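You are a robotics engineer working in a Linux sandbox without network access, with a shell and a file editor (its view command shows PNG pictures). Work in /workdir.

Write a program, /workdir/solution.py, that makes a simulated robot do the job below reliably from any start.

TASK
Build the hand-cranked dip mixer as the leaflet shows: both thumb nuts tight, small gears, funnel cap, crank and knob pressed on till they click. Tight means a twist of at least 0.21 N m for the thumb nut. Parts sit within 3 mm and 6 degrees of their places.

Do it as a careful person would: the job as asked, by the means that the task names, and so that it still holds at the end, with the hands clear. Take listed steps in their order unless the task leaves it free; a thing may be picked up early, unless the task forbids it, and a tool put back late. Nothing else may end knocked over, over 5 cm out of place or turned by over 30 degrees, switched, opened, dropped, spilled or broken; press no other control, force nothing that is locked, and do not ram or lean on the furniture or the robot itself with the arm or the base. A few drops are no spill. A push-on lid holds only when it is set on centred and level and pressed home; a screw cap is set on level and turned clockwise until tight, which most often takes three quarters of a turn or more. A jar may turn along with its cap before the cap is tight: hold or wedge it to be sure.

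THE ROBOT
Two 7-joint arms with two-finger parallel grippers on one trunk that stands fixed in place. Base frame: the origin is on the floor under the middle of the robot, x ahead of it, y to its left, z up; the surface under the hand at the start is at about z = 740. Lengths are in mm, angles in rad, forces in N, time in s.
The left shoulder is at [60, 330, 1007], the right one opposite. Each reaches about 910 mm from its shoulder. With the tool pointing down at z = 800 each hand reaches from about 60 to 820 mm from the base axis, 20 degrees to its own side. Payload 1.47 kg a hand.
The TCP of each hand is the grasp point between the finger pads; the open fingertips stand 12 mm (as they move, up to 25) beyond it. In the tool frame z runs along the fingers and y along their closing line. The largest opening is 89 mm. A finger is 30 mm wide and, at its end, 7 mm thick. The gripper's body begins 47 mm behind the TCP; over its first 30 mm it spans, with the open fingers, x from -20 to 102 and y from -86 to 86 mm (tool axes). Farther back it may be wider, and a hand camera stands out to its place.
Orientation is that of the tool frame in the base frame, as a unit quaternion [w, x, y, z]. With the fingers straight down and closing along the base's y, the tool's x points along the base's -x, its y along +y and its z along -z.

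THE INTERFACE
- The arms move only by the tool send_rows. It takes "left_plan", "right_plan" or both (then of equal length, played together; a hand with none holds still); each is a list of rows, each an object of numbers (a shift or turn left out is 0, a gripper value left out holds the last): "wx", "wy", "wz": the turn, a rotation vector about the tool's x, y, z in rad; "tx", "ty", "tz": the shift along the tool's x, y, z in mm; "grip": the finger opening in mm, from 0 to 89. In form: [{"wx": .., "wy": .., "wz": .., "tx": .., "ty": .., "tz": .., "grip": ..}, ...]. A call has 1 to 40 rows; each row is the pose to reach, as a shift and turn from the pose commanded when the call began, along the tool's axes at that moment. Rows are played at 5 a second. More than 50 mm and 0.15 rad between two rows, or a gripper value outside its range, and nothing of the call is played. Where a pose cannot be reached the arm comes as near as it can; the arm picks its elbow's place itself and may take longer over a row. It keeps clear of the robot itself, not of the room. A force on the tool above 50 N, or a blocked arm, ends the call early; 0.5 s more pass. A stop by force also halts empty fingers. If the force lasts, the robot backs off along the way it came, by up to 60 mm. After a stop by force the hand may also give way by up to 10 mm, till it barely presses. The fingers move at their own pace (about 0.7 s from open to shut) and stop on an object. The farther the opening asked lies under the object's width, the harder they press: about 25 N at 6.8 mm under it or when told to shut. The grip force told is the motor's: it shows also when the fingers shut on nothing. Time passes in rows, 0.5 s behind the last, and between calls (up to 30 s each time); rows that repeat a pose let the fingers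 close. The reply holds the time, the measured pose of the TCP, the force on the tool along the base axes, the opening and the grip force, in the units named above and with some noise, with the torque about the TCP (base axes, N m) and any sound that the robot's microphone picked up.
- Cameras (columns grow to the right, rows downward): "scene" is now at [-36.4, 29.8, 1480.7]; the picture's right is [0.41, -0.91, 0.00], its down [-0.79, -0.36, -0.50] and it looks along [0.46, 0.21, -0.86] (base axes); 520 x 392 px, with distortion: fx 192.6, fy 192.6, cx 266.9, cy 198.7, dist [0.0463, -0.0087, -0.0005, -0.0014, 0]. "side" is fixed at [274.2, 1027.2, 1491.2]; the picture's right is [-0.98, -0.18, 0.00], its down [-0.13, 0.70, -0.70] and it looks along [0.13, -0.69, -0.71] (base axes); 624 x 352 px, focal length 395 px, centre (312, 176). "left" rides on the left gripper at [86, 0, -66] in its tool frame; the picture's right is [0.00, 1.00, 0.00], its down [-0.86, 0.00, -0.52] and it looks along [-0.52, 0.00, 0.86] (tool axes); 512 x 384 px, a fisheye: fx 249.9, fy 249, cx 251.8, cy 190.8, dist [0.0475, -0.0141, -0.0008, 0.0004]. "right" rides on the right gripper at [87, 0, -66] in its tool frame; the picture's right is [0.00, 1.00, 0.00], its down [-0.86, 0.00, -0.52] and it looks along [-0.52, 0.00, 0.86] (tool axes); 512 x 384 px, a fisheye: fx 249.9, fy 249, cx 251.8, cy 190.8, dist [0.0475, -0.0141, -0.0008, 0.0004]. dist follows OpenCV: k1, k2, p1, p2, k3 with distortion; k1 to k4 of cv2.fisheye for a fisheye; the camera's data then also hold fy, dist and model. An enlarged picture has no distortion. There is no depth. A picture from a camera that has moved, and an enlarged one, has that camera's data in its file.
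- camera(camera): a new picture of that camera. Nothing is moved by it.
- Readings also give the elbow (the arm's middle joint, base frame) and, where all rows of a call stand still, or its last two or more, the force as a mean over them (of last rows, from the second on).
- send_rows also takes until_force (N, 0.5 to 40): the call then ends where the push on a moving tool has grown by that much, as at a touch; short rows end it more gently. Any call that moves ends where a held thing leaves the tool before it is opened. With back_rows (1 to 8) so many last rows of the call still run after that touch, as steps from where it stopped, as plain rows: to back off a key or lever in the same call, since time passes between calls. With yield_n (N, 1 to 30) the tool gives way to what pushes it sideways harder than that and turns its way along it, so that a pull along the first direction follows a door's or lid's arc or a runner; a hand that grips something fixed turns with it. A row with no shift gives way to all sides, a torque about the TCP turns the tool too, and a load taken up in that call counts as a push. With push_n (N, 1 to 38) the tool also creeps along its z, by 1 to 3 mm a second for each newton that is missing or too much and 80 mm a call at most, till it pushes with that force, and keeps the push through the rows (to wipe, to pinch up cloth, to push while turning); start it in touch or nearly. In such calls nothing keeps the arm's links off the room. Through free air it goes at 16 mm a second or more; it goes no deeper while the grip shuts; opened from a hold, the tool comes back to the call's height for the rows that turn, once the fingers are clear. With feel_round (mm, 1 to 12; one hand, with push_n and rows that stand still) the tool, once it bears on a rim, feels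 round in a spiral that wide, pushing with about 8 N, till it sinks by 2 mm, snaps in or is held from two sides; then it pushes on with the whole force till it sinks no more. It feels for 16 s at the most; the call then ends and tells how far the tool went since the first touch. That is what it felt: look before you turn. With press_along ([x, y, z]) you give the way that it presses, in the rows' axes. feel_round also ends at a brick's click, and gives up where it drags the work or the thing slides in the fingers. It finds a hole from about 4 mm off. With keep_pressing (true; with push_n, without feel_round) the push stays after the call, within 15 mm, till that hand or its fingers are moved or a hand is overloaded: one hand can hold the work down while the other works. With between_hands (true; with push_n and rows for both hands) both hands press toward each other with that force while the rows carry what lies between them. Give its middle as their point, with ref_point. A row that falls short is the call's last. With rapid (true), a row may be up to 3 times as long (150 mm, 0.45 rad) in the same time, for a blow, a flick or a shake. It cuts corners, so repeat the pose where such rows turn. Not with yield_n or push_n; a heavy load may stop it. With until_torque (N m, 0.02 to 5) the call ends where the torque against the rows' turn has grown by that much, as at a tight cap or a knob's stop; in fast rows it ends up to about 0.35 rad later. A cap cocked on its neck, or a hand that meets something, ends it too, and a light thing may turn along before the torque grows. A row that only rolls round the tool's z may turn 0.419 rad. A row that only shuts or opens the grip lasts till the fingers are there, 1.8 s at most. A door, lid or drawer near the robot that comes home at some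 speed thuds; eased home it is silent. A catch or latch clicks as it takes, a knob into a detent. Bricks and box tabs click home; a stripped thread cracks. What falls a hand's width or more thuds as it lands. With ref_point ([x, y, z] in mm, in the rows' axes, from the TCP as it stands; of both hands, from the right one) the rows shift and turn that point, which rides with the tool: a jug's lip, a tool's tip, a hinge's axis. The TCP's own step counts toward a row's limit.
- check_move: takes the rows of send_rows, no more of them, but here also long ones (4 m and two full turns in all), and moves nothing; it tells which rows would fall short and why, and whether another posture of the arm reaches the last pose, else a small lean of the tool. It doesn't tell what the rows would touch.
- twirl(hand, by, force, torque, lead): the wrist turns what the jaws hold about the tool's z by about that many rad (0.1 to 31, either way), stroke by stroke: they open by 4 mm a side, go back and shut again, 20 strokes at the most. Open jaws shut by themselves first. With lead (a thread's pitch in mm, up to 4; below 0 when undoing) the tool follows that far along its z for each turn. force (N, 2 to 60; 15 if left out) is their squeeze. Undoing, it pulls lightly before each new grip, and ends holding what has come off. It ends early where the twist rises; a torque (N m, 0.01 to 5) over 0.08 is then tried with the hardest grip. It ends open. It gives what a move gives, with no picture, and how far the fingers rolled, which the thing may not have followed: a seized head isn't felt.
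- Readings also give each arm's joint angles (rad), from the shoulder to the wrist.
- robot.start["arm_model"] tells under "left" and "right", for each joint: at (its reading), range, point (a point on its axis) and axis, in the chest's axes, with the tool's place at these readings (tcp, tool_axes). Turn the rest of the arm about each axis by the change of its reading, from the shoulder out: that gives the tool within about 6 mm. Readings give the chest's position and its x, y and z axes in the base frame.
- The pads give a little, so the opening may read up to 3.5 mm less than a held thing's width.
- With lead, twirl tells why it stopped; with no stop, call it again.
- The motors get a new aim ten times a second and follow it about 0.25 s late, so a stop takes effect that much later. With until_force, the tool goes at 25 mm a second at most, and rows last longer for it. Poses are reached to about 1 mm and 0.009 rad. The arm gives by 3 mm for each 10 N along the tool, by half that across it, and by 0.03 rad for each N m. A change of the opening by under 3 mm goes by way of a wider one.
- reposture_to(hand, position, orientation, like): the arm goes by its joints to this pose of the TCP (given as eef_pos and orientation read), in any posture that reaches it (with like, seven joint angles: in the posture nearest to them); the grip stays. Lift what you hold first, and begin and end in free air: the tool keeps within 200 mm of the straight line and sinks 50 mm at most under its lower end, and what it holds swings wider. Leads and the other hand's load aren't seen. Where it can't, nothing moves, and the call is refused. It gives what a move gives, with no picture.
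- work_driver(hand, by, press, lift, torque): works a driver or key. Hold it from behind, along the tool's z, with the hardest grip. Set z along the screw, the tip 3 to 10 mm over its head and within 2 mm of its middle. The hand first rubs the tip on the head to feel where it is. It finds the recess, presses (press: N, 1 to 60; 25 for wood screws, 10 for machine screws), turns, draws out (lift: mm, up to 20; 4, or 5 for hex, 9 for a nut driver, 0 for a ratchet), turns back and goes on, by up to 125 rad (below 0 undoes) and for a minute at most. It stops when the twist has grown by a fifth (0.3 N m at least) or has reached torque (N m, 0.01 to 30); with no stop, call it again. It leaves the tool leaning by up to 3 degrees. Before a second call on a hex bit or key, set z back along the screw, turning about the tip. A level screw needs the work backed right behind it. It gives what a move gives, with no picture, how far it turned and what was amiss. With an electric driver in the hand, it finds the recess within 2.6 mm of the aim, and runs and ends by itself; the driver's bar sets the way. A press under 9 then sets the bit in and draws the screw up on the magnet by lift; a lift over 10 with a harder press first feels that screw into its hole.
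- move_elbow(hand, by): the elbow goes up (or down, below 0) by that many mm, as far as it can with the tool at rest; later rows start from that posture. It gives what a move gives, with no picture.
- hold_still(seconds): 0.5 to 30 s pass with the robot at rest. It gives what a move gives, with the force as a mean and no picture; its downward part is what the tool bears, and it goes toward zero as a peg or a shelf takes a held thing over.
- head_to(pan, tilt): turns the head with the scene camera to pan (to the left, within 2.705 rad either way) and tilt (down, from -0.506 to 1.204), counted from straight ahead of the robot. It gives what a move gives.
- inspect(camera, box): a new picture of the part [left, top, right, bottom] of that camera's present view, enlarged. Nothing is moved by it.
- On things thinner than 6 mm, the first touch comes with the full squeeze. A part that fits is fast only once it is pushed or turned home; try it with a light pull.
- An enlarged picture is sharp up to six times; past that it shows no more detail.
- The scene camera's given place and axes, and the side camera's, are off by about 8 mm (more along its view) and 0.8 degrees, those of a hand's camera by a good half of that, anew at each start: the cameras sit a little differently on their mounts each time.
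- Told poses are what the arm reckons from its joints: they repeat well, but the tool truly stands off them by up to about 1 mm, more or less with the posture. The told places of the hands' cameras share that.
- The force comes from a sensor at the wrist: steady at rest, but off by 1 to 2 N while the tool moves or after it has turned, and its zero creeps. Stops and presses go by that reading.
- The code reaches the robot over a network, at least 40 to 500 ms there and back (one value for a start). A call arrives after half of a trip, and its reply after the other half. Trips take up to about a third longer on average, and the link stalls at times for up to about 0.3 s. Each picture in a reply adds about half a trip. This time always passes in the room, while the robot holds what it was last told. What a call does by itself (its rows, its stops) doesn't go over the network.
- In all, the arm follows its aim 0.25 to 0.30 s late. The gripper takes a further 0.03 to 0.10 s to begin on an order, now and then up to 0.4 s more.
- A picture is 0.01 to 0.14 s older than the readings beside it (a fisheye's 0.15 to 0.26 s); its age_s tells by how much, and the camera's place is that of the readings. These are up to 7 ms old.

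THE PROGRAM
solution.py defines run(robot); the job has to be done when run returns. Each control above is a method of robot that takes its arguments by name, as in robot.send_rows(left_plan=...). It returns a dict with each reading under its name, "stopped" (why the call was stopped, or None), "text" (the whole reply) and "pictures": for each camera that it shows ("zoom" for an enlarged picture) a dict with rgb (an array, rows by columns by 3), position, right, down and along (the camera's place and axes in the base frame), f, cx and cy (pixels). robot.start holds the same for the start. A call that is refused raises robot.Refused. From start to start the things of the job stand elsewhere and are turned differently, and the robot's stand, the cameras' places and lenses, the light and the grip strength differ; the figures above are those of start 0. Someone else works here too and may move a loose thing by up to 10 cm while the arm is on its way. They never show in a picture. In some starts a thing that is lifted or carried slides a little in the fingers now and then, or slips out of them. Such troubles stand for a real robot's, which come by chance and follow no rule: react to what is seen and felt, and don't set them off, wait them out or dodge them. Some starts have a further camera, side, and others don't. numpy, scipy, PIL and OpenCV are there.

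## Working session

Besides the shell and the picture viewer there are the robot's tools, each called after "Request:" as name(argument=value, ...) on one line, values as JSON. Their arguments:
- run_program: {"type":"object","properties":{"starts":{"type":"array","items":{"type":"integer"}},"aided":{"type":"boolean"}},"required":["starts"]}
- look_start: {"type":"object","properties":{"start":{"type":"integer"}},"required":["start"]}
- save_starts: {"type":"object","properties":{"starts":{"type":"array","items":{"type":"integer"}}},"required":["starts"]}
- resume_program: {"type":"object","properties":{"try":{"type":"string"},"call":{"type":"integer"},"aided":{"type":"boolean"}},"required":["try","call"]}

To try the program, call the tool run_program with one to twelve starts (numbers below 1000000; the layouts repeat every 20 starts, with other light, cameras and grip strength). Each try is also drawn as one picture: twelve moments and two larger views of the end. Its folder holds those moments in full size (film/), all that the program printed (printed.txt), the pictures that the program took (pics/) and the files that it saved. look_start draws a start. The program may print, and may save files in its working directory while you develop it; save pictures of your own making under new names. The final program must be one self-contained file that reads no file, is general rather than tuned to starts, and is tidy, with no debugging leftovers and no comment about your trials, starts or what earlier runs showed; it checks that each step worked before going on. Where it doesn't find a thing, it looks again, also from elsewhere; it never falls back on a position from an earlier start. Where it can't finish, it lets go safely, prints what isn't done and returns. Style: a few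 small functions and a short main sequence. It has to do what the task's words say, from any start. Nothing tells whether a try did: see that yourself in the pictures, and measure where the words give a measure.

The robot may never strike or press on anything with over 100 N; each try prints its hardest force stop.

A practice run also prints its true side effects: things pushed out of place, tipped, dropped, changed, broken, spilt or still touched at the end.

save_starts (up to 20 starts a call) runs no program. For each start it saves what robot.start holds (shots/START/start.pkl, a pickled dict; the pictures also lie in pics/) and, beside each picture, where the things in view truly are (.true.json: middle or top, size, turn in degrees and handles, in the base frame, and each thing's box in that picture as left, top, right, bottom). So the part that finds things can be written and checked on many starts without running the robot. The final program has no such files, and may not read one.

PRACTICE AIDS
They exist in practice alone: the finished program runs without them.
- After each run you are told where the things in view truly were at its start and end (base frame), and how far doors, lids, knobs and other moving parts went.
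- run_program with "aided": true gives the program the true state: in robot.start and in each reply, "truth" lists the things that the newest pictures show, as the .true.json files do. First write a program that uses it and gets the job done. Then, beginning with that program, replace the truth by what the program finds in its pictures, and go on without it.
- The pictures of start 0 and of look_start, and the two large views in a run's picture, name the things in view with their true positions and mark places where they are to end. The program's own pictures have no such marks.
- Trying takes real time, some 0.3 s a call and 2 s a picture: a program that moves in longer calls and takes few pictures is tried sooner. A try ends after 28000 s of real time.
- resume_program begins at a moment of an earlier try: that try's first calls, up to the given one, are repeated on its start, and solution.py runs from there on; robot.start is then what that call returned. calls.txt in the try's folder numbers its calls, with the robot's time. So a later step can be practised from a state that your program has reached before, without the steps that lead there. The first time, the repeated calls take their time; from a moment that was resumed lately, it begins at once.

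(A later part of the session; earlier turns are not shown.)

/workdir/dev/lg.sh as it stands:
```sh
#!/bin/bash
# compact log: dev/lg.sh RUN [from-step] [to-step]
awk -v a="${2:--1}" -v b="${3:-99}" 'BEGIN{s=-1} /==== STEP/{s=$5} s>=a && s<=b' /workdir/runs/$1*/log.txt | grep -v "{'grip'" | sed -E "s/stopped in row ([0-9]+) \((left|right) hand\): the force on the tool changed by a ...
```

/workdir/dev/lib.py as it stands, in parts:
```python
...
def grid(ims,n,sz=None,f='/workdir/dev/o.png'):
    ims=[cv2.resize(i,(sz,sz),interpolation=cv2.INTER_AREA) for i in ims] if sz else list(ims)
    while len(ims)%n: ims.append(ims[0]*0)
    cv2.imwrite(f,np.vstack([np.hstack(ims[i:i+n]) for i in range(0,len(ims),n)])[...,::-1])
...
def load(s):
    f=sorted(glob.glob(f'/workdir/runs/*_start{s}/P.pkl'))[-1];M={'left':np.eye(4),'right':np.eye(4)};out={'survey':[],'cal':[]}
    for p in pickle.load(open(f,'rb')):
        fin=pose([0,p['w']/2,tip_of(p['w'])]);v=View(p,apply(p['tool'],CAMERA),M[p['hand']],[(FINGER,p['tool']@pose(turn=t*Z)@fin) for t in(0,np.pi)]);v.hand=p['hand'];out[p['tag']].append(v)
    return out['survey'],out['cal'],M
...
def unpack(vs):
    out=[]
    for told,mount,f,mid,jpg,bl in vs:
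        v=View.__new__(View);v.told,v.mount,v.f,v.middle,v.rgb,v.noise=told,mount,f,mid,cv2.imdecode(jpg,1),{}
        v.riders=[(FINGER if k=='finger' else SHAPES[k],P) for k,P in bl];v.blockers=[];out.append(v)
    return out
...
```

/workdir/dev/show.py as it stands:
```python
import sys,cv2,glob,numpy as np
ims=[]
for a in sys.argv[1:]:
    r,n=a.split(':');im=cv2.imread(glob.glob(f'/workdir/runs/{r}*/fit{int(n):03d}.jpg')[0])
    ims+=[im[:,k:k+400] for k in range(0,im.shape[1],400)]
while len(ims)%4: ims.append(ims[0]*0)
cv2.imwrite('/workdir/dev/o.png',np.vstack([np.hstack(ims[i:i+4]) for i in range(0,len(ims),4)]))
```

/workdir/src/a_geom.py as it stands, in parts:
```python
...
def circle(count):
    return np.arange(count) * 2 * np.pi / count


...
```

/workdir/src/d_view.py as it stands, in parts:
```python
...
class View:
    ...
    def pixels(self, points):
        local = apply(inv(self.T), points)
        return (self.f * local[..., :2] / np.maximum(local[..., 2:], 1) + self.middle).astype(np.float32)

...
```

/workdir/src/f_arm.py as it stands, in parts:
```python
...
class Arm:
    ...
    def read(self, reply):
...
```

Request:
run_program(starts=[138,120,125,128,130,133,135,137,139,121])

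```text
start 138: the program ran to its end; ended at 2335 s after 1272 calls; force stops 0; side effects: none; picture: runs/021_start138/film.png
truly, at the start (base frame, mm): mixer base middle [578.0, 204.0, 813.0], turned 13.0 degrees; bowl ring middle [497.0, 439.0, 747.0], turned -91.0 degrees; dip bowl middle [647.0, 390.0, 775.0], turned -80.0 degrees; gear deck middle [435.0, 447.0, 775.0], turned 88.0 degrees; mixer whisk middle [558.0, 11.0, 760.0], turned -111.0 degrees; mixer whisk middle [629.0, 74.0, 785.0], turned -8.0 degrees; thrust washer middle [535.0, 53.0, 761.0], turned -90.0 degrees; drive gear middle [470.0, -123.0, 778.0], turned 161.0 degrees; spacer sleeve middle [372.0, -35.0, 752.0], turned 121.0 degrees; spacer sleeve middle [366.0, 225.0, 752.0], turned 66.0 degrees; gear cover middle [709.0, 567.0, 763.0], turned -5.0 degrees; feed funnel middle [626.0, -155.0, 811.0], turned -95.0 degrees; small gear middle [372.0, 46.0, 749.0], turned -41.0 degrees; small gear middle [343.0, -192.0, 749.0], turned 86.0 degrees; thumb nut middle [407.0, -261.0, 748.0], turned 38.0 degrees; thumb nut middle [539.0, -32.0, 758.0], turned 94.0 degrees
truly, at the end (base frame, mm): mixer base middle [578.0, 205.0, 813.0], turned 13.0 degrees; bowl ring middle [577.0, 204.0, 763.0], turned -102.0 degrees; dip bowl middle [577.0, 203.0, 796.0], turned -113.0 degrees; gear deck middle [578.0, 201.0, 858.0], turned -167.0 degrees; mixer whisk middle [558.0, 211.0, 817.0], turned 56.0 degrees; mixer whisk middle [593.0, 218.0, 817.0], turned 6.0 degrees; thrust washer middle [584.0, 176.0, 846.0], turned -122.0 degrees; drive gear middle [584.0, 175.0, 876.0], turned -175.0 degrees; spacer sleeve middle [507.0, 189.0, 855.0], turned 167.0 degrees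; spacer sleeve middle [648.0, 221.0, 855.0], turned 169.0 degrees; gear cover middle [579.0, 202.0, 878.0], turned -167.0 degrees; feed funnel middle [570.0, 241.0, 865.0], turned -112.0 degrees; small gear middle [558.0, 211.0, 856.0], turned -45.0 degrees; small gear middle [593.0, 219.0, 856.0], turned 115.0 degrees; thumb nut middle [648.0, 220.0, 880.0], turned 64.0 degrees; thumb nut middle [507.0, 189.0, 880.0], turned 92.0 degrees
The mixer is built.
calls 1272 t 2334.7

start 120: the program ran to its end; ended at 1945 s after 1124 calls; force stops 0; side effects: none; picture: runs/021_start120/film.png
truly, at the start (base frame, mm): mixer base middle [395.0, 220.0, 813.0], turned -90.0 degrees; bowl ring middle [334.0, 417.0, 747.0], turned -93.0 degrees; dip bowl middle [453.0, 409.0, 775.0], turned -91.0 degrees; gear deck middle [363.0, 595.0, 776.0], turned 40.0 degrees; mixer whisk middle [405.0, 99.0, 754.0], turned -100.0 degrees; mixer whisk middle [619.0, -146.0, 785.0], turned 128.0 degrees; thrust washer middle [385.0, 53.0, 761.0], turned -90.0 degrees; drive gear middle [255.0, -8.0, 778.0], turned 0.0 degrees; spacer sleeve middle [308.0, -176.0, 762.0], turned -56.0 degrees; spacer sleeve middle [199.0, 80.0, 752.0], turned 155.0 degrees; gear cover middle [576.0, 550.0, 765.0], turned 0.0 degrees; feed funnel middle [472.0, -90.0, 811.0], turned -98.0 degrees; small gear middle [527.0, 274.0, 749.0], turned -87.0 degrees; small gear middle [264.0, 253.0, 749.0], turned -44.0 degrees; thumb nut middle [225.0, 167.0, 748.0], turned -16.0 degrees; thumb nut middle [455.0, -196.0, 748.0], turned -62.0 degrees
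truly, at the end (base frame, mm): mixer base middle [394.0, 220.0, 813.0], turned -90.0 degrees; bowl ring middle [394.0, 219.0, 763.0], turned 178.0 degrees; dip bowl middle [394.0, 219.0, 796.0], turned 179.0 degrees; gear deck middle [399.0, 219.0, 858.0], turned -89.0 degrees; mixer whisk middle [385.0, 202.0, 817.0], turned 177.0 degrees; mixer whisk middle [384.0, 236.0, 817.0], turned 169.0 degrees; thrust washer middle [425.0, 220.0, 846.0], turned -30.0 degrees; drive gear middle [425.0, 219.0, 876.0], turned 43.0 degrees; spacer sleeve middle [395.0, 148.0, 855.0], turned -26.0 degrees; spacer sleeve middle [394.0, 292.0, 855.0], turned -145.0 degrees; gear cover middle [398.0, 220.0, 878.0], turned -90.0 degrees; feed funnel middle [358.0, 219.0, 865.0], turned -70.0 degrees; small gear middle [385.0, 201.0, 856.0], turned -117.0 degrees; small gear middle [383.0, 236.0, 856.0], turned -141.0 degrees; thumb nut middle [395.0, 148.0, 880.0], turned -159.0 degrees; thumb nut middle [394.0, 292.0, 880.0], turned -38.0 degrees
The mixer is built.
calls 1124 t 1945.2

start 125: the program ran to its end; ended at 1844 s after 1167 calls; force stops 0; side effects: none; picture: runs/021_start125/film.png
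truly, at the start (base frame, mm): mixer base middle [445.0, 170.0, 813.0], turned -90.0 degrees; bowl ring middle [294.0, 112.0, 747.0], turned -21.0 degrees; dip bowl middle [527.0, 345.0, 775.0], turned -92.0 degrees; gear deck middle [340.0, 404.0, 774.0], turned -171.0 degrees; mixer whisk middle [517.0, 40.0, 785.0], turned -85.0 degrees; mixer whisk middle [632.0, -112.0, 785.0], turned 121.0 degrees; thrust washer middle [435.0, 3.0, 761.0], turned -90.0 degrees; drive gear middle [426.0, -237.0, 778.0], turned 11.0 degrees; spacer sleeve middle [603.0, 165.0, 752.0], turned -59.0 degrees; spacer sleeve middle [353.0, 275.0, 752.0], turned 171.0 degrees; gear cover middle [588.0, 525.0, 765.0], turned 49.0 degrees; feed funnel middle [532.0, -183.0, 811.0], turned -89.0 degrees; small gear middle [260.0, -22.0, 749.0], turned -39.0 degrees; small gear middle [609.0, 9.0, 749.0], turned -149.0 degrees; thumb nut middle [434.0, -54.0, 758.0], turned 178.0 degrees; thumb nut middle [425.0, -105.0, 758.0], turned -99.0 degrees
truly, at the end (base frame, mm): mixer base middle [445.0, 170.0, 813.0], turned -90.0 degrees; bowl ring middle [445.0, 170.0, 763.0], turned -9.0 degrees; dip bowl middle [444.0, 171.0, 796.0], turned 146.0 degrees; gear deck middle [449.0, 170.0, 858.0], turned -90.0 degrees; mixer whisk middle [436.0, 152.0, 817.0], turned -87.0 degrees; mixer whisk middle [435.0, 187.0, 817.0], turned 162.0 degrees; thrust washer middle [476.0, 170.0, 845.0], turned -90.0 degrees; drive gear middle [476.0, 170.0, 876.0], turned 38.0 degrees; spacer sleeve middle [444.0, 242.0, 855.0], turned -14.0 degrees; spacer sleeve middle [444.0, 98.0, 855.0], turned 66.0 degrees; gear cover middle [450.0, 170.0, 878.0], turned -90.0 degrees; feed funnel middle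 [410.0, 169.0, 865.0], turned -91.0 degrees; small gear middle [435.0, 187.0, 856.0], turned -10.0 degrees; small gear middle [436.0, 152.0, 856.0], turned -137.0 degrees; thumb nut middle [445.0, 98.0, 880.0], turned -162.0 degrees; thumb nut middle [445.0, 242.0, 880.0], turned -68.0 degrees
Not built in: crank, knob
calls 1167 t 1843.8

start 128: the program ran to its end; ended at 1530 s after 942 calls; force stops 0; side effects: none; picture: runs/021_start128/film.png
truly, at the start (base frame, mm): mixer base middle [524.0, 216.0, 813.0], turned -92.0 degrees; bowl ring middle [362.0, 385.0, 747.0], turned -74.0 degrees; dip bowl middle [507.0, 388.0, 775.0], turned -96.0 degrees; gear deck middle [362.0, 490.0, 776.0], turned 99.0 degrees; mixer whisk middle [339.0, 267.0, 785.0], turned 81.0 degrees; mixer whisk middle [597.0, 64.0, 785.0], turned 125.0 degrees; thrust washer middle [435.0, 53.0, 761.0], turned -90.0 degrees; drive gear middle [317.0, -220.0, 773.0], turned -67.0 degrees; spacer sleeve middle [378.0, 177.0, 752.0], turned -39.0 degrees; spacer sleeve middle [713.0, -158.0, 752.0], turned 108.0 degrees; gear cover middle [593.0, 559.0, 765.0], turned 27.0 degrees; feed funnel middle [523.0, -117.0, 811.0], turned -92.0 degrees; small gear middle [398.0, -156.0, 759.0], turned -100.0 degrees; small gear middle [308.0, 115.0, 749.0], turned 177.0 degrees; thumb nut middle [550.0, -195.0, 748.0], turned 85.0 degrees; thumb nut middle [403.0, 268.0, 748.0], turned 155.0 degrees
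truly, at the end (base frame, mm): mixer base middle [524.0, 216.0, 813.0], turned -92.0 degrees; bowl ring middle [524.0, 216.0, 763.0], turned -175.0 degrees; dip bowl middle [523.0, 217.0, 796.0], turned 173.0 degrees; gear deck middle [529.0, 216.0, 858.0], turned -92.0 degrees; mixer whisk middle [514.0, 235.0, 817.0], turned 80.0 degrees; mixer whisk middle [513.0, 200.0, 817.0], turned 49.0 degrees; thrust washer middle [626.0, 9.0, 755.0], turned -3.0 degrees; drive gear middle [317.0, -220.0, 773.0], turned -67.0 degrees; spacer sleeve middle [299.0, 180.0, 752.0], turned -38.0 degrees; spacer sleeve middle [713.0, -158.0, 752.0], turned 108.0 degrees; gear cover middle [593.0, 559.0, 765.0], turned 27.0 degrees; feed funnel middle [523.0, -117.0, 811.0], turned -92.0 degrees; small gear middle [513.0, 200.0, 856.0], turned -117.0 degrees; small gear middle [514.0, 235.0, 856.0], turned -126.0 degrees; thumb nut middle [550.0, -195.0, 748.0], turned 85.0 degrees; thumb nut middle [403.0, 268.0, 748.0], turned 155.0 degrees
Not built in: washer, drive_gear, sleeve, sleeve, cover, nut, nut, funnel, cap, crank, knob
calls 942 t 1529.9

start 130: the program ran to its end; ended at 1986 s after 1050 calls; force stops 0; side effects: none; picture: runs/021_start130/film.png
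truly, at the start (base frame, mm): mixer base middle [395.0, 20.0, 813.0], turned -90.0 degrees; bowl ring middle [294.0, 191.0, 747.0], turned -110.0 degrees; dip bowl middle [470.0, 192.0, 775.0], turned -90.0 degrees; gear deck middle [330.0, 269.0, 776.0], turned 100.0 degrees; mixer whisk middle [497.0, 38.0, 785.0], turned -179.0 degrees; mixer whisk middle [485.0, -255.0, 792.0], turned -90.0 degrees; thrust washer middle [384.0, -144.0, 761.0], turned -89.0 degrees; drive gear middle [391.0, -327.0, 778.0], turned -177.0 degrees; spacer sleeve middle [290.0, -11.0, 752.0], turned -166.0 degrees; spacer sleeve middle [267.0, 46.0, 752.0], turned 5.0 degrees; gear cover middle [515.0, 353.0, 765.0], turned -85.0 degrees; feed funnel middle [485.0, -330.0, 811.0], turned -90.0 degrees; small gear middle [313.0, -204.0, 759.0], turned -18.0 degrees; small gear middle [234.0, -54.0, 749.0], turned -147.0 degrees; thumb nut middle [204.0, -385.0, 748.0], turned 96.0 degrees; thumb nut middle [577.0, -342.0, 748.0], turned -7.0 degrees
truly, at the end (base frame, mm): mixer base middle [394.0, 20.0, 813.0], turned -91.0 degrees; bowl ring middle [395.0, 19.0, 763.0], turned -104.0 degrees; dip bowl middle [396.0, 19.0, 796.0], turned -88.0 degrees; gear deck middle [399.0, 19.0, 858.0], turned -91.0 degrees; mixer whisk middle [386.0, 2.0, 817.0], turned 89.0 degrees; mixer whisk middle [385.0, 37.0, 817.0], turned -60.0 degrees; thrust washer middle [426.0, 19.0, 846.0], turned -30.0 degrees; drive gear middle [426.0, 18.0, 876.0], turned -164.0 degrees; spacer sleeve middle [395.0, 92.0, 855.0], turned -32.0 degrees; spacer sleeve middle [393.0, -53.0, 855.0], turned -24.0 degrees; gear cover middle [399.0, 19.0, 878.0], turned -91.0 degrees; feed funnel middle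 [359.0, 19.0, 865.0], turned -76.0 degrees; small gear middle [386.0, 2.0, 856.0], turned 25.0 degrees; small gear middle [385.0, 37.0, 856.0], turned -134.0 degrees; thumb nut middle [394.0, -52.0, 880.0], turned 168.0 degrees; thumb nut middle [395.0, 92.0, 880.0], turned 20.0 degrees
The mixer is built.
calls 1050 t 1985.5

start 133: the program ran to its end; ended at 1488 s after 917 calls; force stops 0; side effects: none; picture: runs/021_start133/film.png
truly, at the start (base frame, mm): mixer base middle [431.0, 126.0, 813.0], turned -94.0 degrees; bowl ring middle [311.0, 303.0, 747.0], turned 77.0 degrees; dip bowl middle [506.0, 308.0, 775.0], turned -91.0 degrees; gear deck middle [313.0, 473.0, 776.0], turned -90.0 degrees; mixer whisk middle [596.0, 162.0, 785.0], turned 44.0 degrees; mixer whisk middle [597.0, -24.0, 785.0], turned 19.0 degrees; thrust washer middle [435.0, -47.0, 761.0], turned -90.0 degrees; drive gear middle [349.0, -314.0, 774.0], turned -78.0 degrees; spacer sleeve middle [320.0, 10.0, 752.0], turned 176.0 degrees; spacer sleeve middle [363.0, -176.0, 762.0], turned 77.0 degrees; gear cover middle [463.0, 474.0, 765.0], turned -90.0 degrees; feed funnel middle [558.0, -251.0, 811.0], turned -88.0 degrees; small gear middle [558.0, 98.0, 749.0], turned 153.0 degrees; small gear middle [376.0, -45.0, 759.0], turned 68.0 degrees; thumb nut middle [478.0, -348.0, 748.0], turned 158.0 degrees; thumb nut middle [266.0, -197.0, 748.0], turned 103.0 degrees
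truly, at the end (base frame, mm): mixer base middle [431.0, 126.0, 813.0], turned -94.0 degrees; bowl ring middle [430.0, 127.0, 763.0], turned 85.0 degrees; dip bowl middle [430.0, 127.0, 796.0], turned -169.0 degrees; gear deck middle [435.0, 127.0, 858.0], turned -94.0 degrees; mixer whisk middle [419.0, 110.0, 817.0], turned -37.0 degrees; mixer whisk middle [422.0, 145.0, 817.0], turned 46.0 degrees; thrust washer middle [461.0, 126.0, 846.0], turned -108.0 degrees; drive gear middle [461.0, 125.0, 876.0], turned -119.0 degrees; spacer sleeve middle [436.0, 198.0, 855.0], turned 158.0 degrees; spacer sleeve middle [425.0, 54.0, 855.0], turned 90.0 degrees; gear cover middle [434.0, 126.0, 878.0], turned -94.0 degrees; feed funnel middle [395.0, 129.0, 865.0], turned -92.0 degrees; small gear middle [421.0, 145.0, 856.0], turned -166.0 degrees; small gear middle [419.0, 110.0, 856.0], turned 108.0 degrees; thumb nut middle [436.0, 198.0, 880.0], turned -104.0 degrees; thumb nut middle [425.0, 55.0, 880.0], turned 47.0 degrees
The mixer is built.
calls 917 t 1487.7

start 135: the program ran to its end; ended at 2092 s after 1304 calls; force stops 0; side effects: none; picture: runs/021_start135/film.png
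truly, at the start (base frame, mm): mixer base middle [445.0, 170.0, 813.0], turned -90.0 degrees; bowl ring middle [264.0, 364.0, 747.0], turned 110.0 degrees; dip bowl middle [500.0, 356.0, 775.0], turned -96.0 degrees; gear deck middle [419.0, 535.0, 776.0], turned -28.0 degrees; mixer whisk middle [555.0, 239.0, 785.0], turned -81.0 degrees; mixer whisk middle [645.0, -100.0, 785.0], turned -138.0 degrees; thrust washer middle [435.0, 3.0, 761.0], turned -90.0 degrees; drive gear middle [418.0, -197.0, 778.0], turned -90.0 degrees; spacer sleeve middle [259.0, -185.0, 752.0], turned -94.0 degrees; spacer sleeve middle [447.0, 50.0, 752.0], turned 69.0 degrees; gear cover middle [596.0, 529.0, 765.0], turned -88.0 degrees; feed funnel middle [540.0, -174.0, 811.0], turned -88.0 degrees; small gear middle [339.0, 128.0, 749.0], turned -36.0 degrees; small gear middle [380.0, -29.0, 759.0], turned 77.0 degrees; thumb nut middle [324.0, 194.0, 748.0], turned -131.0 degrees; thumb nut middle [245.0, -244.0, 748.0], turned -46.0 degrees
truly, at the end (base frame, mm): mixer base middle [445.0, 170.0, 813.0], turned -90.0 degrees; bowl ring middle [445.0, 170.0, 763.0], turned -146.0 degrees; dip bowl middle [444.0, 171.0, 796.0], turned 176.0 degrees; gear deck middle [449.0, 170.0, 858.0], turned -90.0 degrees; mixer whisk middle [435.0, 188.0, 817.0], turned -70.0 degrees; mixer whisk middle [435.0, 153.0, 817.0], turned -53.0 degrees; thrust washer middle [476.0, 170.0, 846.0], turned -73.0 degrees; drive gear middle [475.0, 169.0, 876.0], turned -59.0 degrees; spacer sleeve middle [445.0, 241.0, 855.0], turned -18.0 degrees; spacer sleeve middle [445.0, 98.0, 855.0], turned 70.0 degrees; gear cover middle [448.0, 169.0, 878.0], turned -90.0 degrees; feed funnel middle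 [408.0, 170.0, 865.0], turned -89.0 degrees; small gear middle [435.0, 188.0, 856.0], turned -133.0 degrees; small gear middle [435.0, 153.0, 856.0], turned 101.0 degrees; thumb nut middle [445.0, 242.0, 880.0], turned -40.0 degrees; thumb nut middle [445.0, 98.0, 880.0], turned 47.0 degrees
The mixer is built.
calls 1304 t 2092.1

start 137: the program ran to its end; ended at 1712 s after 927 calls; force stops 0; side effects: none; picture: runs/021_start137/film.png
truly, at the start (base frame, mm): mixer base middle [495.0, 170.0, 813.0], turned -90.0 degrees; bowl ring middle [420.0, 337.0, 747.0], turned 15.0 degrees; dip bowl middle [594.0, 375.0, 775.0], turned -10.0 degrees; gear deck middle [416.0, 492.0, 776.0], turned 77.0 degrees; mixer whisk middle [646.0, 103.0, 785.0], turned -114.0 degrees; mixer whisk middle [744.0, -193.0, 785.0], turned -71.0 degrees; thrust washer middle [485.0, 3.0, 761.0], turned -90.0 degrees; drive gear middle [577.0, -276.0, 768.0], turned 175.0 degrees; spacer sleeve middle [392.0, 162.0, 752.0], turned -142.0 degrees; spacer sleeve middle [387.0, 225.0, 752.0], turned -62.0 degrees; gear cover middle [599.0, 562.0, 765.0], turned 98.0 degrees; feed funnel middle [580.0, -186.0, 811.0], turned -91.0 degrees; small gear middle [312.0, -159.0, 749.0], turned 47.0 degrees; small gear middle [303.0, -28.0, 749.0], turned -147.0 degrees; thumb nut middle [308.0, -216.0, 748.0], turned -143.0 degrees; thumb nut middle [502.0, -64.0, 758.0], turned 146.0 degrees
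truly, at the end (base frame, mm): mixer base middle [495.0, 170.0, 813.0], turned -90.0 degrees; bowl ring middle [495.0, 170.0, 763.0], turned -48.0 degrees; dip bowl middle [496.0, 170.0, 796.0], turned -70.0 degrees; gear deck middle [499.0, 170.0, 858.0], turned -89.0 degrees; mixer whisk middle [484.0, 188.0, 817.0], turned -98.0 degrees; mixer whisk middle [486.0, 152.0, 817.0], turned -41.0 degrees; thrust washer middle [525.0, 171.0, 846.0], turned -89.0 degrees; drive gear middle [526.0, 170.0, 876.0], turned -65.0 degrees; spacer sleeve middle [495.0, 243.0, 855.0], turned 38.0 degrees; spacer sleeve middle [495.0, 99.0, 855.0], turned 178.0 degrees; gear cover middle [500.0, 171.0, 878.0], turned -90.0 degrees; feed funnel middle [460.0, 170.0, 865.0], turned -31.0 degrees; small gear middle [486.0, 152.0, 856.0], turned 91.0 degrees; small gear middle [484.0, 187.0, 856.0], turned -103.0 degrees; thumb nut middle [495.0, 242.0, 880.0], turned -99.0 degrees; thumb nut middle [495.0, 98.0, 880.0], turned 139.0 degrees
The mixer is built.
calls 927 t 1711.9

start 139: the program ran to its end; ended at 1595 s after 939 calls; force stops 0; side effects: none; picture: runs/021_start139/film.png
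truly, at the start (base frame, mm): mixer base middle [419.0, 157.0, 813.0], turned -95.0 degrees; bowl ring middle [298.0, 350.0, 747.0], turned 72.0 degrees; dip bowl middle [534.0, 335.0, 775.0], turned -86.0 degrees; gear deck middle [257.0, 556.0, 776.0], turned -3.0 degrees; mixer whisk middle [682.0, -133.0, 785.0], turned -44.0 degrees; mixer whisk middle [303.0, 101.0, 785.0], turned -140.0 degrees; thrust washer middle [385.0, 3.0, 761.0], turned -90.0 degrees; drive gear middle [420.0, -285.0, 768.0], turned 84.0 degrees; spacer sleeve middle [236.0, 101.0, 752.0], turned 101.0 degrees; spacer sleeve middle [627.0, -108.0, 752.0], turned -83.0 degrees; gear cover middle [479.0, 473.0, 763.0], turned 4.0 degrees; feed funnel middle [508.0, -181.0, 811.0], turned -86.0 degrees; small gear middle [222.0, 151.0, 749.0], turned 76.0 degrees; small gear middle [280.0, 171.0, 749.0], turned 104.0 degrees; thumb nut middle [219.0, -112.0, 748.0], turned -25.0 degrees; thumb nut middle [401.0, -169.0, 758.0], turned 179.0 degrees
truly, at the end (base frame, mm): mixer base middle [419.0, 157.0, 813.0], turned -95.0 degrees; bowl ring middle [418.0, 157.0, 763.0], turned -13.0 degrees; dip bowl middle [418.0, 157.0, 796.0], turned -151.0 degrees; gear deck middle [423.0, 158.0, 858.0], turned -95.0 degrees; mixer whisk middle [407.0, 142.0, 817.0], turned -36.0 degrees; mixer whisk middle [410.0, 177.0, 817.0], turned -115.0 degrees; thrust washer middle [450.0, 156.0, 846.0], turned -48.0 degrees; drive gear middle [450.0, 155.0, 876.0], turned 136.0 degrees; spacer sleeve middle [425.0, 229.0, 855.0], turned 142.0 degrees; spacer sleeve middle [412.0, 85.0, 855.0], turned -103.0 degrees; gear cover middle [423.0, 157.0, 878.0], turned -95.0 degrees; feed funnel middle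 [382.0, 161.0, 865.0], turned -93.0 degrees; small gear middle [410.0, 177.0, 856.0], turned 100.0 degrees; small gear middle [407.0, 143.0, 856.0], turned 125.0 degrees; thumb nut middle [425.0, 229.0, 880.0], turned -75.0 degrees; thumb nut middle [412.0, 86.0, 880.0], turned -166.0 degrees
The mixer is built.
calls 939 t 1594.9

start 121: the program ran to its end; ended at 1532 s after 949 calls; force stops 0; side effects: none; picture: runs/021_start121/film.png
truly, at the start (base frame, mm): mixer base middle [445.0, 70.0, 813.0], turned -90.0 degrees; bowl ring middle [360.0, 240.0, 747.0], turned -90.0 degrees; dip bowl middle [520.0, 242.0, 775.0], turned -90.0 degrees; gear deck middle [322.0, 394.0, 776.0], turned 116.0 degrees; mixer whisk middle [580.0, 1.0, 785.0], turned 112.0 degrees; mixer whisk middle [477.0, -392.0, 785.0], turned -165.0 degrees; thrust washer middle [435.0, -97.0, 761.0], turned -90.0 degrees; drive gear middle [418.0, -297.0, 778.0], turned -90.0 degrees; spacer sleeve middle [608.0, -239.0, 752.0], turned 105.0 degrees; spacer sleeve middle [600.0, -340.0, 752.0], turned 39.0 degrees; gear cover middle [509.0, 429.0, 765.0], turned -77.0 degrees; feed funnel middle [535.0, -280.0, 811.0], turned -90.0 degrees; small gear middle [331.0, 83.0, 749.0], turned -53.0 degrees; small gear middle [536.0, -355.0, 749.0], turned -54.0 degrees; thumb nut middle [304.0, -240.0, 758.0], turned -176.0 degrees; thumb nut middle [271.0, -144.0, 748.0], turned -153.0 degrees
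truly, at the end (base frame, mm): mixer base middle [444.0, 70.0, 813.0], turned -90.0 degrees; bowl ring middle [444.0, 70.0, 763.0], turned -93.0 degrees; dip bowl middle [444.0, 69.0, 796.0], turned -162.0 degrees; gear deck middle [448.0, 71.0, 858.0], turned -90.0 degrees; mixer whisk middle [434.0, 88.0, 817.0], turned 105.0 degrees; mixer whisk middle [433.0, 54.0, 817.0], turned -50.0 degrees; thrust washer middle [474.0, 71.0, 846.0], turned -60.0 degrees; drive gear middle [475.0, 70.0, 876.0], turned -50.0 degrees; spacer sleeve middle [445.0, 142.0, 855.0], turned 150.0 degrees; spacer sleeve middle [444.0, -2.0, 855.0], turned 85.0 degrees; gear cover middle [449.0, 69.0, 878.0], turned -90.0 degrees; feed funnel middle [408.0, 70.0, 865.0], turned -78.0 degrees; small gear middle [433.0, 88.0, 856.0], turned 179.0 degrees; small gear middle [433.0, 54.0, 856.0], turned 117.0 degrees; thumb nut middle [445.0, 142.0, 880.0], turned 170.0 degrees; thumb nut middle [444.0, -2.0, 880.0], turned -130.0 degrees
The mixer is built.
calls 949 t 1532.4
```

```bash
cd /workdir; mkdir -p dev/frozen/v7; cp src/* dev/frozen/v7/; for s in 138 120 125 128 130 133 135 137 139 121; do echo "== $s"; grep -E "TROUBLE|Traceback|bears_out|CALL sweep|REFUSED" runs/021_start$s/log.txt | sed -E 's/ t[0-9]+\]/]/; s/TROUBLE //; s/CALL //' | cut -c1-70 | tr '\n' ';' | cut -c1-1100; echo; done
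```

```text
== 138
[0] sweep;[118] the pictures of the base do not agree;[118] sweep;[255] bears_out cap;[263] bears_out cap;[269] bears_out whisk;[279] bears_out cap;[288] bears_out cap;[760] the sleeve is no longer where it was;[825] the sleeve does not sit as it should;[901] the sleeve is no longer where it was;

== 120
[0] sweep;[139] bears_out whisk;[299] REFUSED reposture_to it found no way there; nothing moved {'posi;[299] refused: it found no way there; nothing moved;[565] no place to look from;

== 125
[0] sweep;[207] the bowl has slipped out of the fingers;[893] the crank has slipped out of the fingers;[913] bears_out crank;[921] the crank cannot be taken;[937] the crank cannot be taken;[952] the crank cannot be taken;[967] sweep;[1068] bears_out crank;[1075] the crank cannot be taken;[1090] the crank cannot be taken;[1105] the crank cannot be taken;[1120] the crank cannot be taken;[1135] the crank cannot be taken;[1150] the crank cannot be taken;

== 128
[0] sweep;[514] the washer has slipped out of the fingers;[579] bears_out washer;[586] bears_out washer;[602] no washer is in sight;[617] sweep;[718] the washer cannot be taken;[734] the washer cannot be taken;[749] sweep;[849] the washer cannot be taken;[865] the washer cannot be taken;[880] the washer cannot be taken;[895] the washer cannot be taken;[910] the washer cannot be taken;[925] the washer cannot be taken;

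== 130
[0] sweep;[142] bears_out cover;

== 133
[0] sweep;

== 135
[0] sweep;[156] the ring has slipped out of the fingers;[190] the ring has slipped out of the fingers;[245] the ring cannot be built in as it is held;[303] the ring is no longer where it was;[321] sweep;[443] the ring has slipped out of the fingers;

== 137
[0] sweep;

== 139
[0] sweep;[800] REFUSED reposture_to it found no way there; nothing moved {'posi;[800] refused: it found no way there; nothing moved;

== 121
[0] sweep;[555] the sleeve is no longer where it was;
```

```bash
cd /workdir; W=200 dev/lg.sh 021_start125 16 16 | grep -vE "fit#.* 1 m" | awk '{c=substr($1,2)+0} c<=925' | grep -vE "fit#.* m 0.[012]" | cut -c1-220 | tail -32; W=230 dev/lg.sh 021_start128 7 7 | grep -E "update|faint|TROUBLE|reposture|CALL scan|choose.*cost" | head -24; n=$(grep -E "^\[921.*fit#" runs/021_start125/log.txt | tail -1 | sed -E 's/.*fit#([0-9]+).*/\1/'); python3 dev/show.py 021_start125:$n; python3 - <<'E'
exec(open('/workdir/dev/lib.py').read())
a=cv2.imread('/workdir/dev/o.png')[...,::-1];ims=[a[:,:400],a[:,400:800]]
vs=unpack(pickle.load(open('runs/021_start125/scan0913.pkl','rb')));ims+=[vs[0].rgb,vs[3].rgb]
vs=unpack(pickle.load(open('runs/021_start128/scan0734.pkl','rb')));ims+=[v.rgb for v in vs[:4]]
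grid(ims,4,400)
E
```

```text
[868] ==== STEP 16 crank
[868] choose crank 0.7s right cost 3.6 tilt 0 w 26 G [-0. 0. 29.85]
[878] fit#632 crank 2 m 0.67 d [0.1 -1.03 0.07] deg [-0.35 0.35 -0.2] at [264.66 -233.73 743.12] tilt 13.2
[878] choose crank 0.1s right cost 3.6 tilt 0 w 26 G [-0. 0. 29.85]
[885] r 4 {tx: -0.16, ty: -0.2, tz: 19.35} {uf: 5} -> [264. -225.4 778.] F [0.3 0.3 -0.1] M [-0.04 0.05 -0.01] w 34.6 
[886] r 4 {tx: 0.61, ty: -0.29, tz: 6.1} {uf: 4} -> [264.7 -227.5 772.1] F [0.1 -0.1 0.] M [0.03 0.01 0.] w 34.6 
[888] r 4 {tx: 4.61, tz: -19.46} {uf: 20} -> [264.2 -227.8 791.6] F [0.3 -0.2 -0.6] M [0. 0.03 -0.01] w 25.7 
[893] reposture_to r 1 {} {position: [435.66, 119.9, 967.83], orientation: [-0.0, 0.71, 0.7, 0.0], like: [0.87, 0.39, 0.0, 1.53, -0.0, 1.22, -0.68]} -> [430.8 101.2 972.] F [-0.6 -0.1 -0.6] M [0.04 -0
[893] TROUBLE the crank has slipped out of the fingers
[893] CALL recover
[894] CALL scan [430.8 101.2 972.]
[913] MIXER 5 m 0.63 [0.01 0.03 0.16] 0.5
[913] update 5 7s missing [crank] new []
[913] faint [(crank, [483, 75, 764], 95, 0.045)]
[913] CALL bears_out crank
[921] fit#646 crank 2 m 0.61 d [-0.5 -0.55 0.49] deg [2.71 -1.89 0.51] at [476.97 104.83 770.02] tilt 94.3
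[921] ==== STEP 16 crank
[921] choose crank 0.0s None
[921] CALL set_aside crank
[921] choose crank 0.3s None
[921] choose crank 0.2s None
[921] choose crank 0.2s None
[921] TROUBLE the crank cannot be taken
[921] CALL recover
[921] CALL scan [483.45 75.03 763.57]
[492] choose washer 0.4s left cost 7.0 tilt 0 w 29.6 G [-0. 0. 25.19]
[501] choose washer 0.2s left cost 6.8 tilt 0 w 29.6 G [-0. 0. 25.19]
[514] reposture_to l 1 {} {position: [434.99, 53.12, 949.93], orientation: [-0.01, 0.97, 0.26, 0.01], like: [0.65, 0.01, 0.0, 2.09, -0.04, 1.05, 1.19]} -> [435.8 51.8 947.6] F [-0.2 -0.1 0.] M [0.01 -0.03 0.] w 0.0 {heard: thud} s
[514] TROUBLE the washer has slipped out of the fingers
[515] CALL scan [435.8 51.8 947.6]
[531] update 5 4s missing [] new [(washer, [380, 182, 745], 9)]
[531] faint []
[531] choose sleeve 1.8s right cost 3.2 tilt 0 w 19.6 G [-0. 0. 36.99]
[531] choose sleeve 2.0s left cost 2.2 tilt 0 w 19.6 G [-0. 0. 32.49]
[531] choose sleeve 0.4s right cost 3.2 tilt 0 w 19.6 G [-0. 0. 36.99]
[542] choose sleeve 0.5s right cost 3.2 tilt 0 w 19.6 G [-0. 0. 36.99]
[560] CALL scan [299.78 180.03 752.19]
[579] update 5 4s missing [washer] new []
[579] faint [(washer, [305, 181, 744], 7, 0.079), (washer, [273, 282, 743], 2, 0.031)]
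[586] CALL scan [379. 176.09 752.16]
[602] update 5 5s missing [washer] new []
[602] faint []
[602] TROUBLE no washer is in sight
[602] CALL scan [305.36 180.59 744.31]
[617] update 5 4s missing [washer] new []
[617] faint []
[718] update 32 15s missing [] new [(washer, [628, 9, 755], 91)]
[718] faint []
[718] TROUBLE the washer cannot be taken
```

View /workdir/dev/o.png

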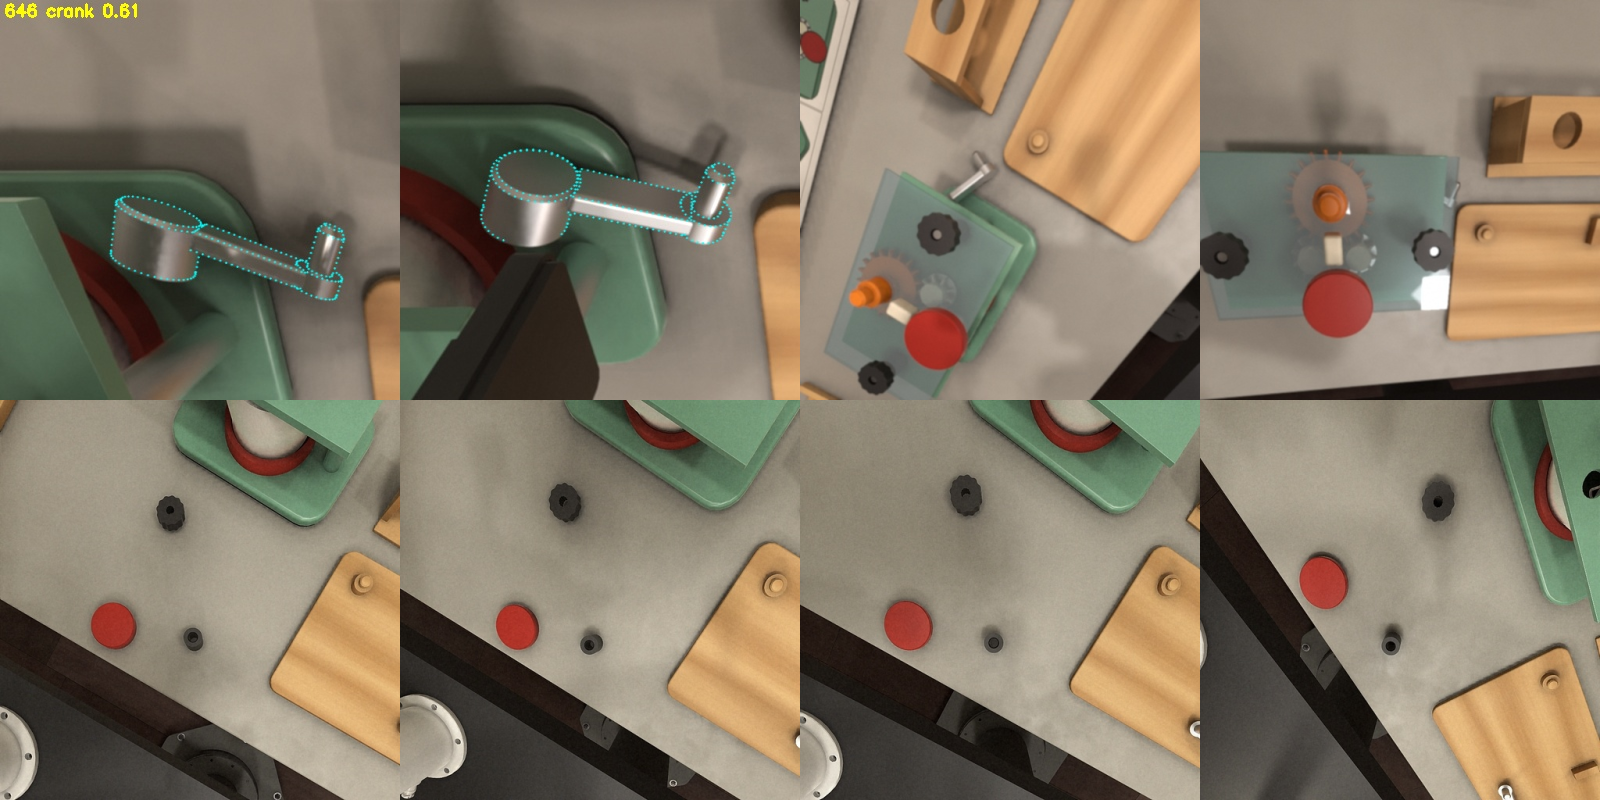

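```bash
cd /workdir; cat dev/t_fall.py; ls runs/021_start128/state07* runs/021_start125/state16*; python3 - <<'E'
exec(open('/workdir/dev/lib.py').read())
vs=unpack(pickle.load(open('runs/021_start128/scan0718.pkl','rb')))
p=np.array([626,9,755.]);vs=sorted(vs,key=lambda v:np.linalg.norm(v.pixels(p[None])[0]-256))[:4]
ims=[]
for v in vs:
    im=v.rgb.copy();cv2.circle(im,v.pixels(p[None])[0].astype(int).tolist(),30,(255,0,0),1);ims.append(im)
grid(ims,4,400)
E
```

```text
# python3 dev/t_fall.py RUN:CALL:STATE:kind:x:y  -> candidates for a missing kind on a saved scan
exec(open('/workdir/dev/lib.py').read())
def scanviews(run,call):
    vs=unpack(pickle.load(open(glob.glob(f'/workdir/runs/{run}*/scan{int(call):04d}.pkl')[0],'rb')));M={}
    for v in vs: v.mount=M.setdefault(v.mount.tobytes(),v.mount)
    return vs
def scene_at(run,call):
    f=max((f for f in glob.glob(f'/workdir/runs/{run}*/state*.pkl') if int(f[:-4].split('_')[-1])<=int(call)),key=lambda f:int(f[:-4].split('_')[-1]));s=pickle.load(open(f,'rb'));sc=Scene([])
    for k,T,n in s['things']:
        t=Thing(k,T);t.step=None if n is None else STEPS[n];sc.things.append(t)
    sc.table=Delaunay(s['table']);return sc
if __name__=='__main__':
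  for a in sys.argv[1:]:
    run,call,kind,x,y=a.split(':');P=np.array([float(x),float(y)]);vs=scanviews(run,call);sc=scene_at(run,call)
    while sc.missing(kind)<1 or any(np.linalg.norm(t.centre[:2]-P)<15 for t in sc.of(kind)): sc.things.remove(max((t for t in sc.of(kind) if t.loose),key=lambda t:abs(t.T[2,2])<.9))
    ch=Map(vs,*(AREA if len(vs)>9 else (P-170,P+170)))
    ch.favour(sc.table)
    for t in sc.things: ch.ignore(t.shape,t.T)
    g=[(t,s) for T,s in ch.candidates(SHAPES[kind],PARTS[kind][0],*attitudes(kind,True),PARTS[kind][1]) if sc.has_room_for(t:=Thing(kind,T))]
    print(a,len(vs))
    for i,(t,s) in enumerate(g):
        near=np.linalg.norm(t.centre[:2]-P)<15
        if i<4 or near:
            b=round(np.degrees(angle(t.T[:3,2],Z)));m=sc.refit(t,vs) or 0;print('  ',i,'*' if near else ' ',t.centre.round(),b,round(np.degrees(angle(t.T[:3,2],Z))),'score %.3f m %.2f'%(s,m))
runs/021_start125/state16_1090.pkl
runs/021_start125/state16_1105.pkl
runs/021_start125/state16_1120.pkl
runs/021_start125/state16_1135.pkl
runs/021_start125/state16_1150.pkl
runs/021_start125/state16_868.pkl
runs/021_start125/state16_921.pkl
runs/021_start125/state16_937.pkl
runs/021_start125/state16_952.pkl
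runs/021_start125/state16_967.pkl
runs/021_start128/state07_492.pkl
runs/021_start128/state07_531.pkl
runs/021_start128/state07_617.pkl
runs/021_start128/state07_734.pkl
runs/021_start128/state07_749.pkl
runs/021_start128/state07_865.pkl
runs/021_start128/state07_880.pkl
runs/021_start128/state07_895.pkl
runs/021_start128/state07_910.pkl
runs/021_start128/state07_925.pkl
```

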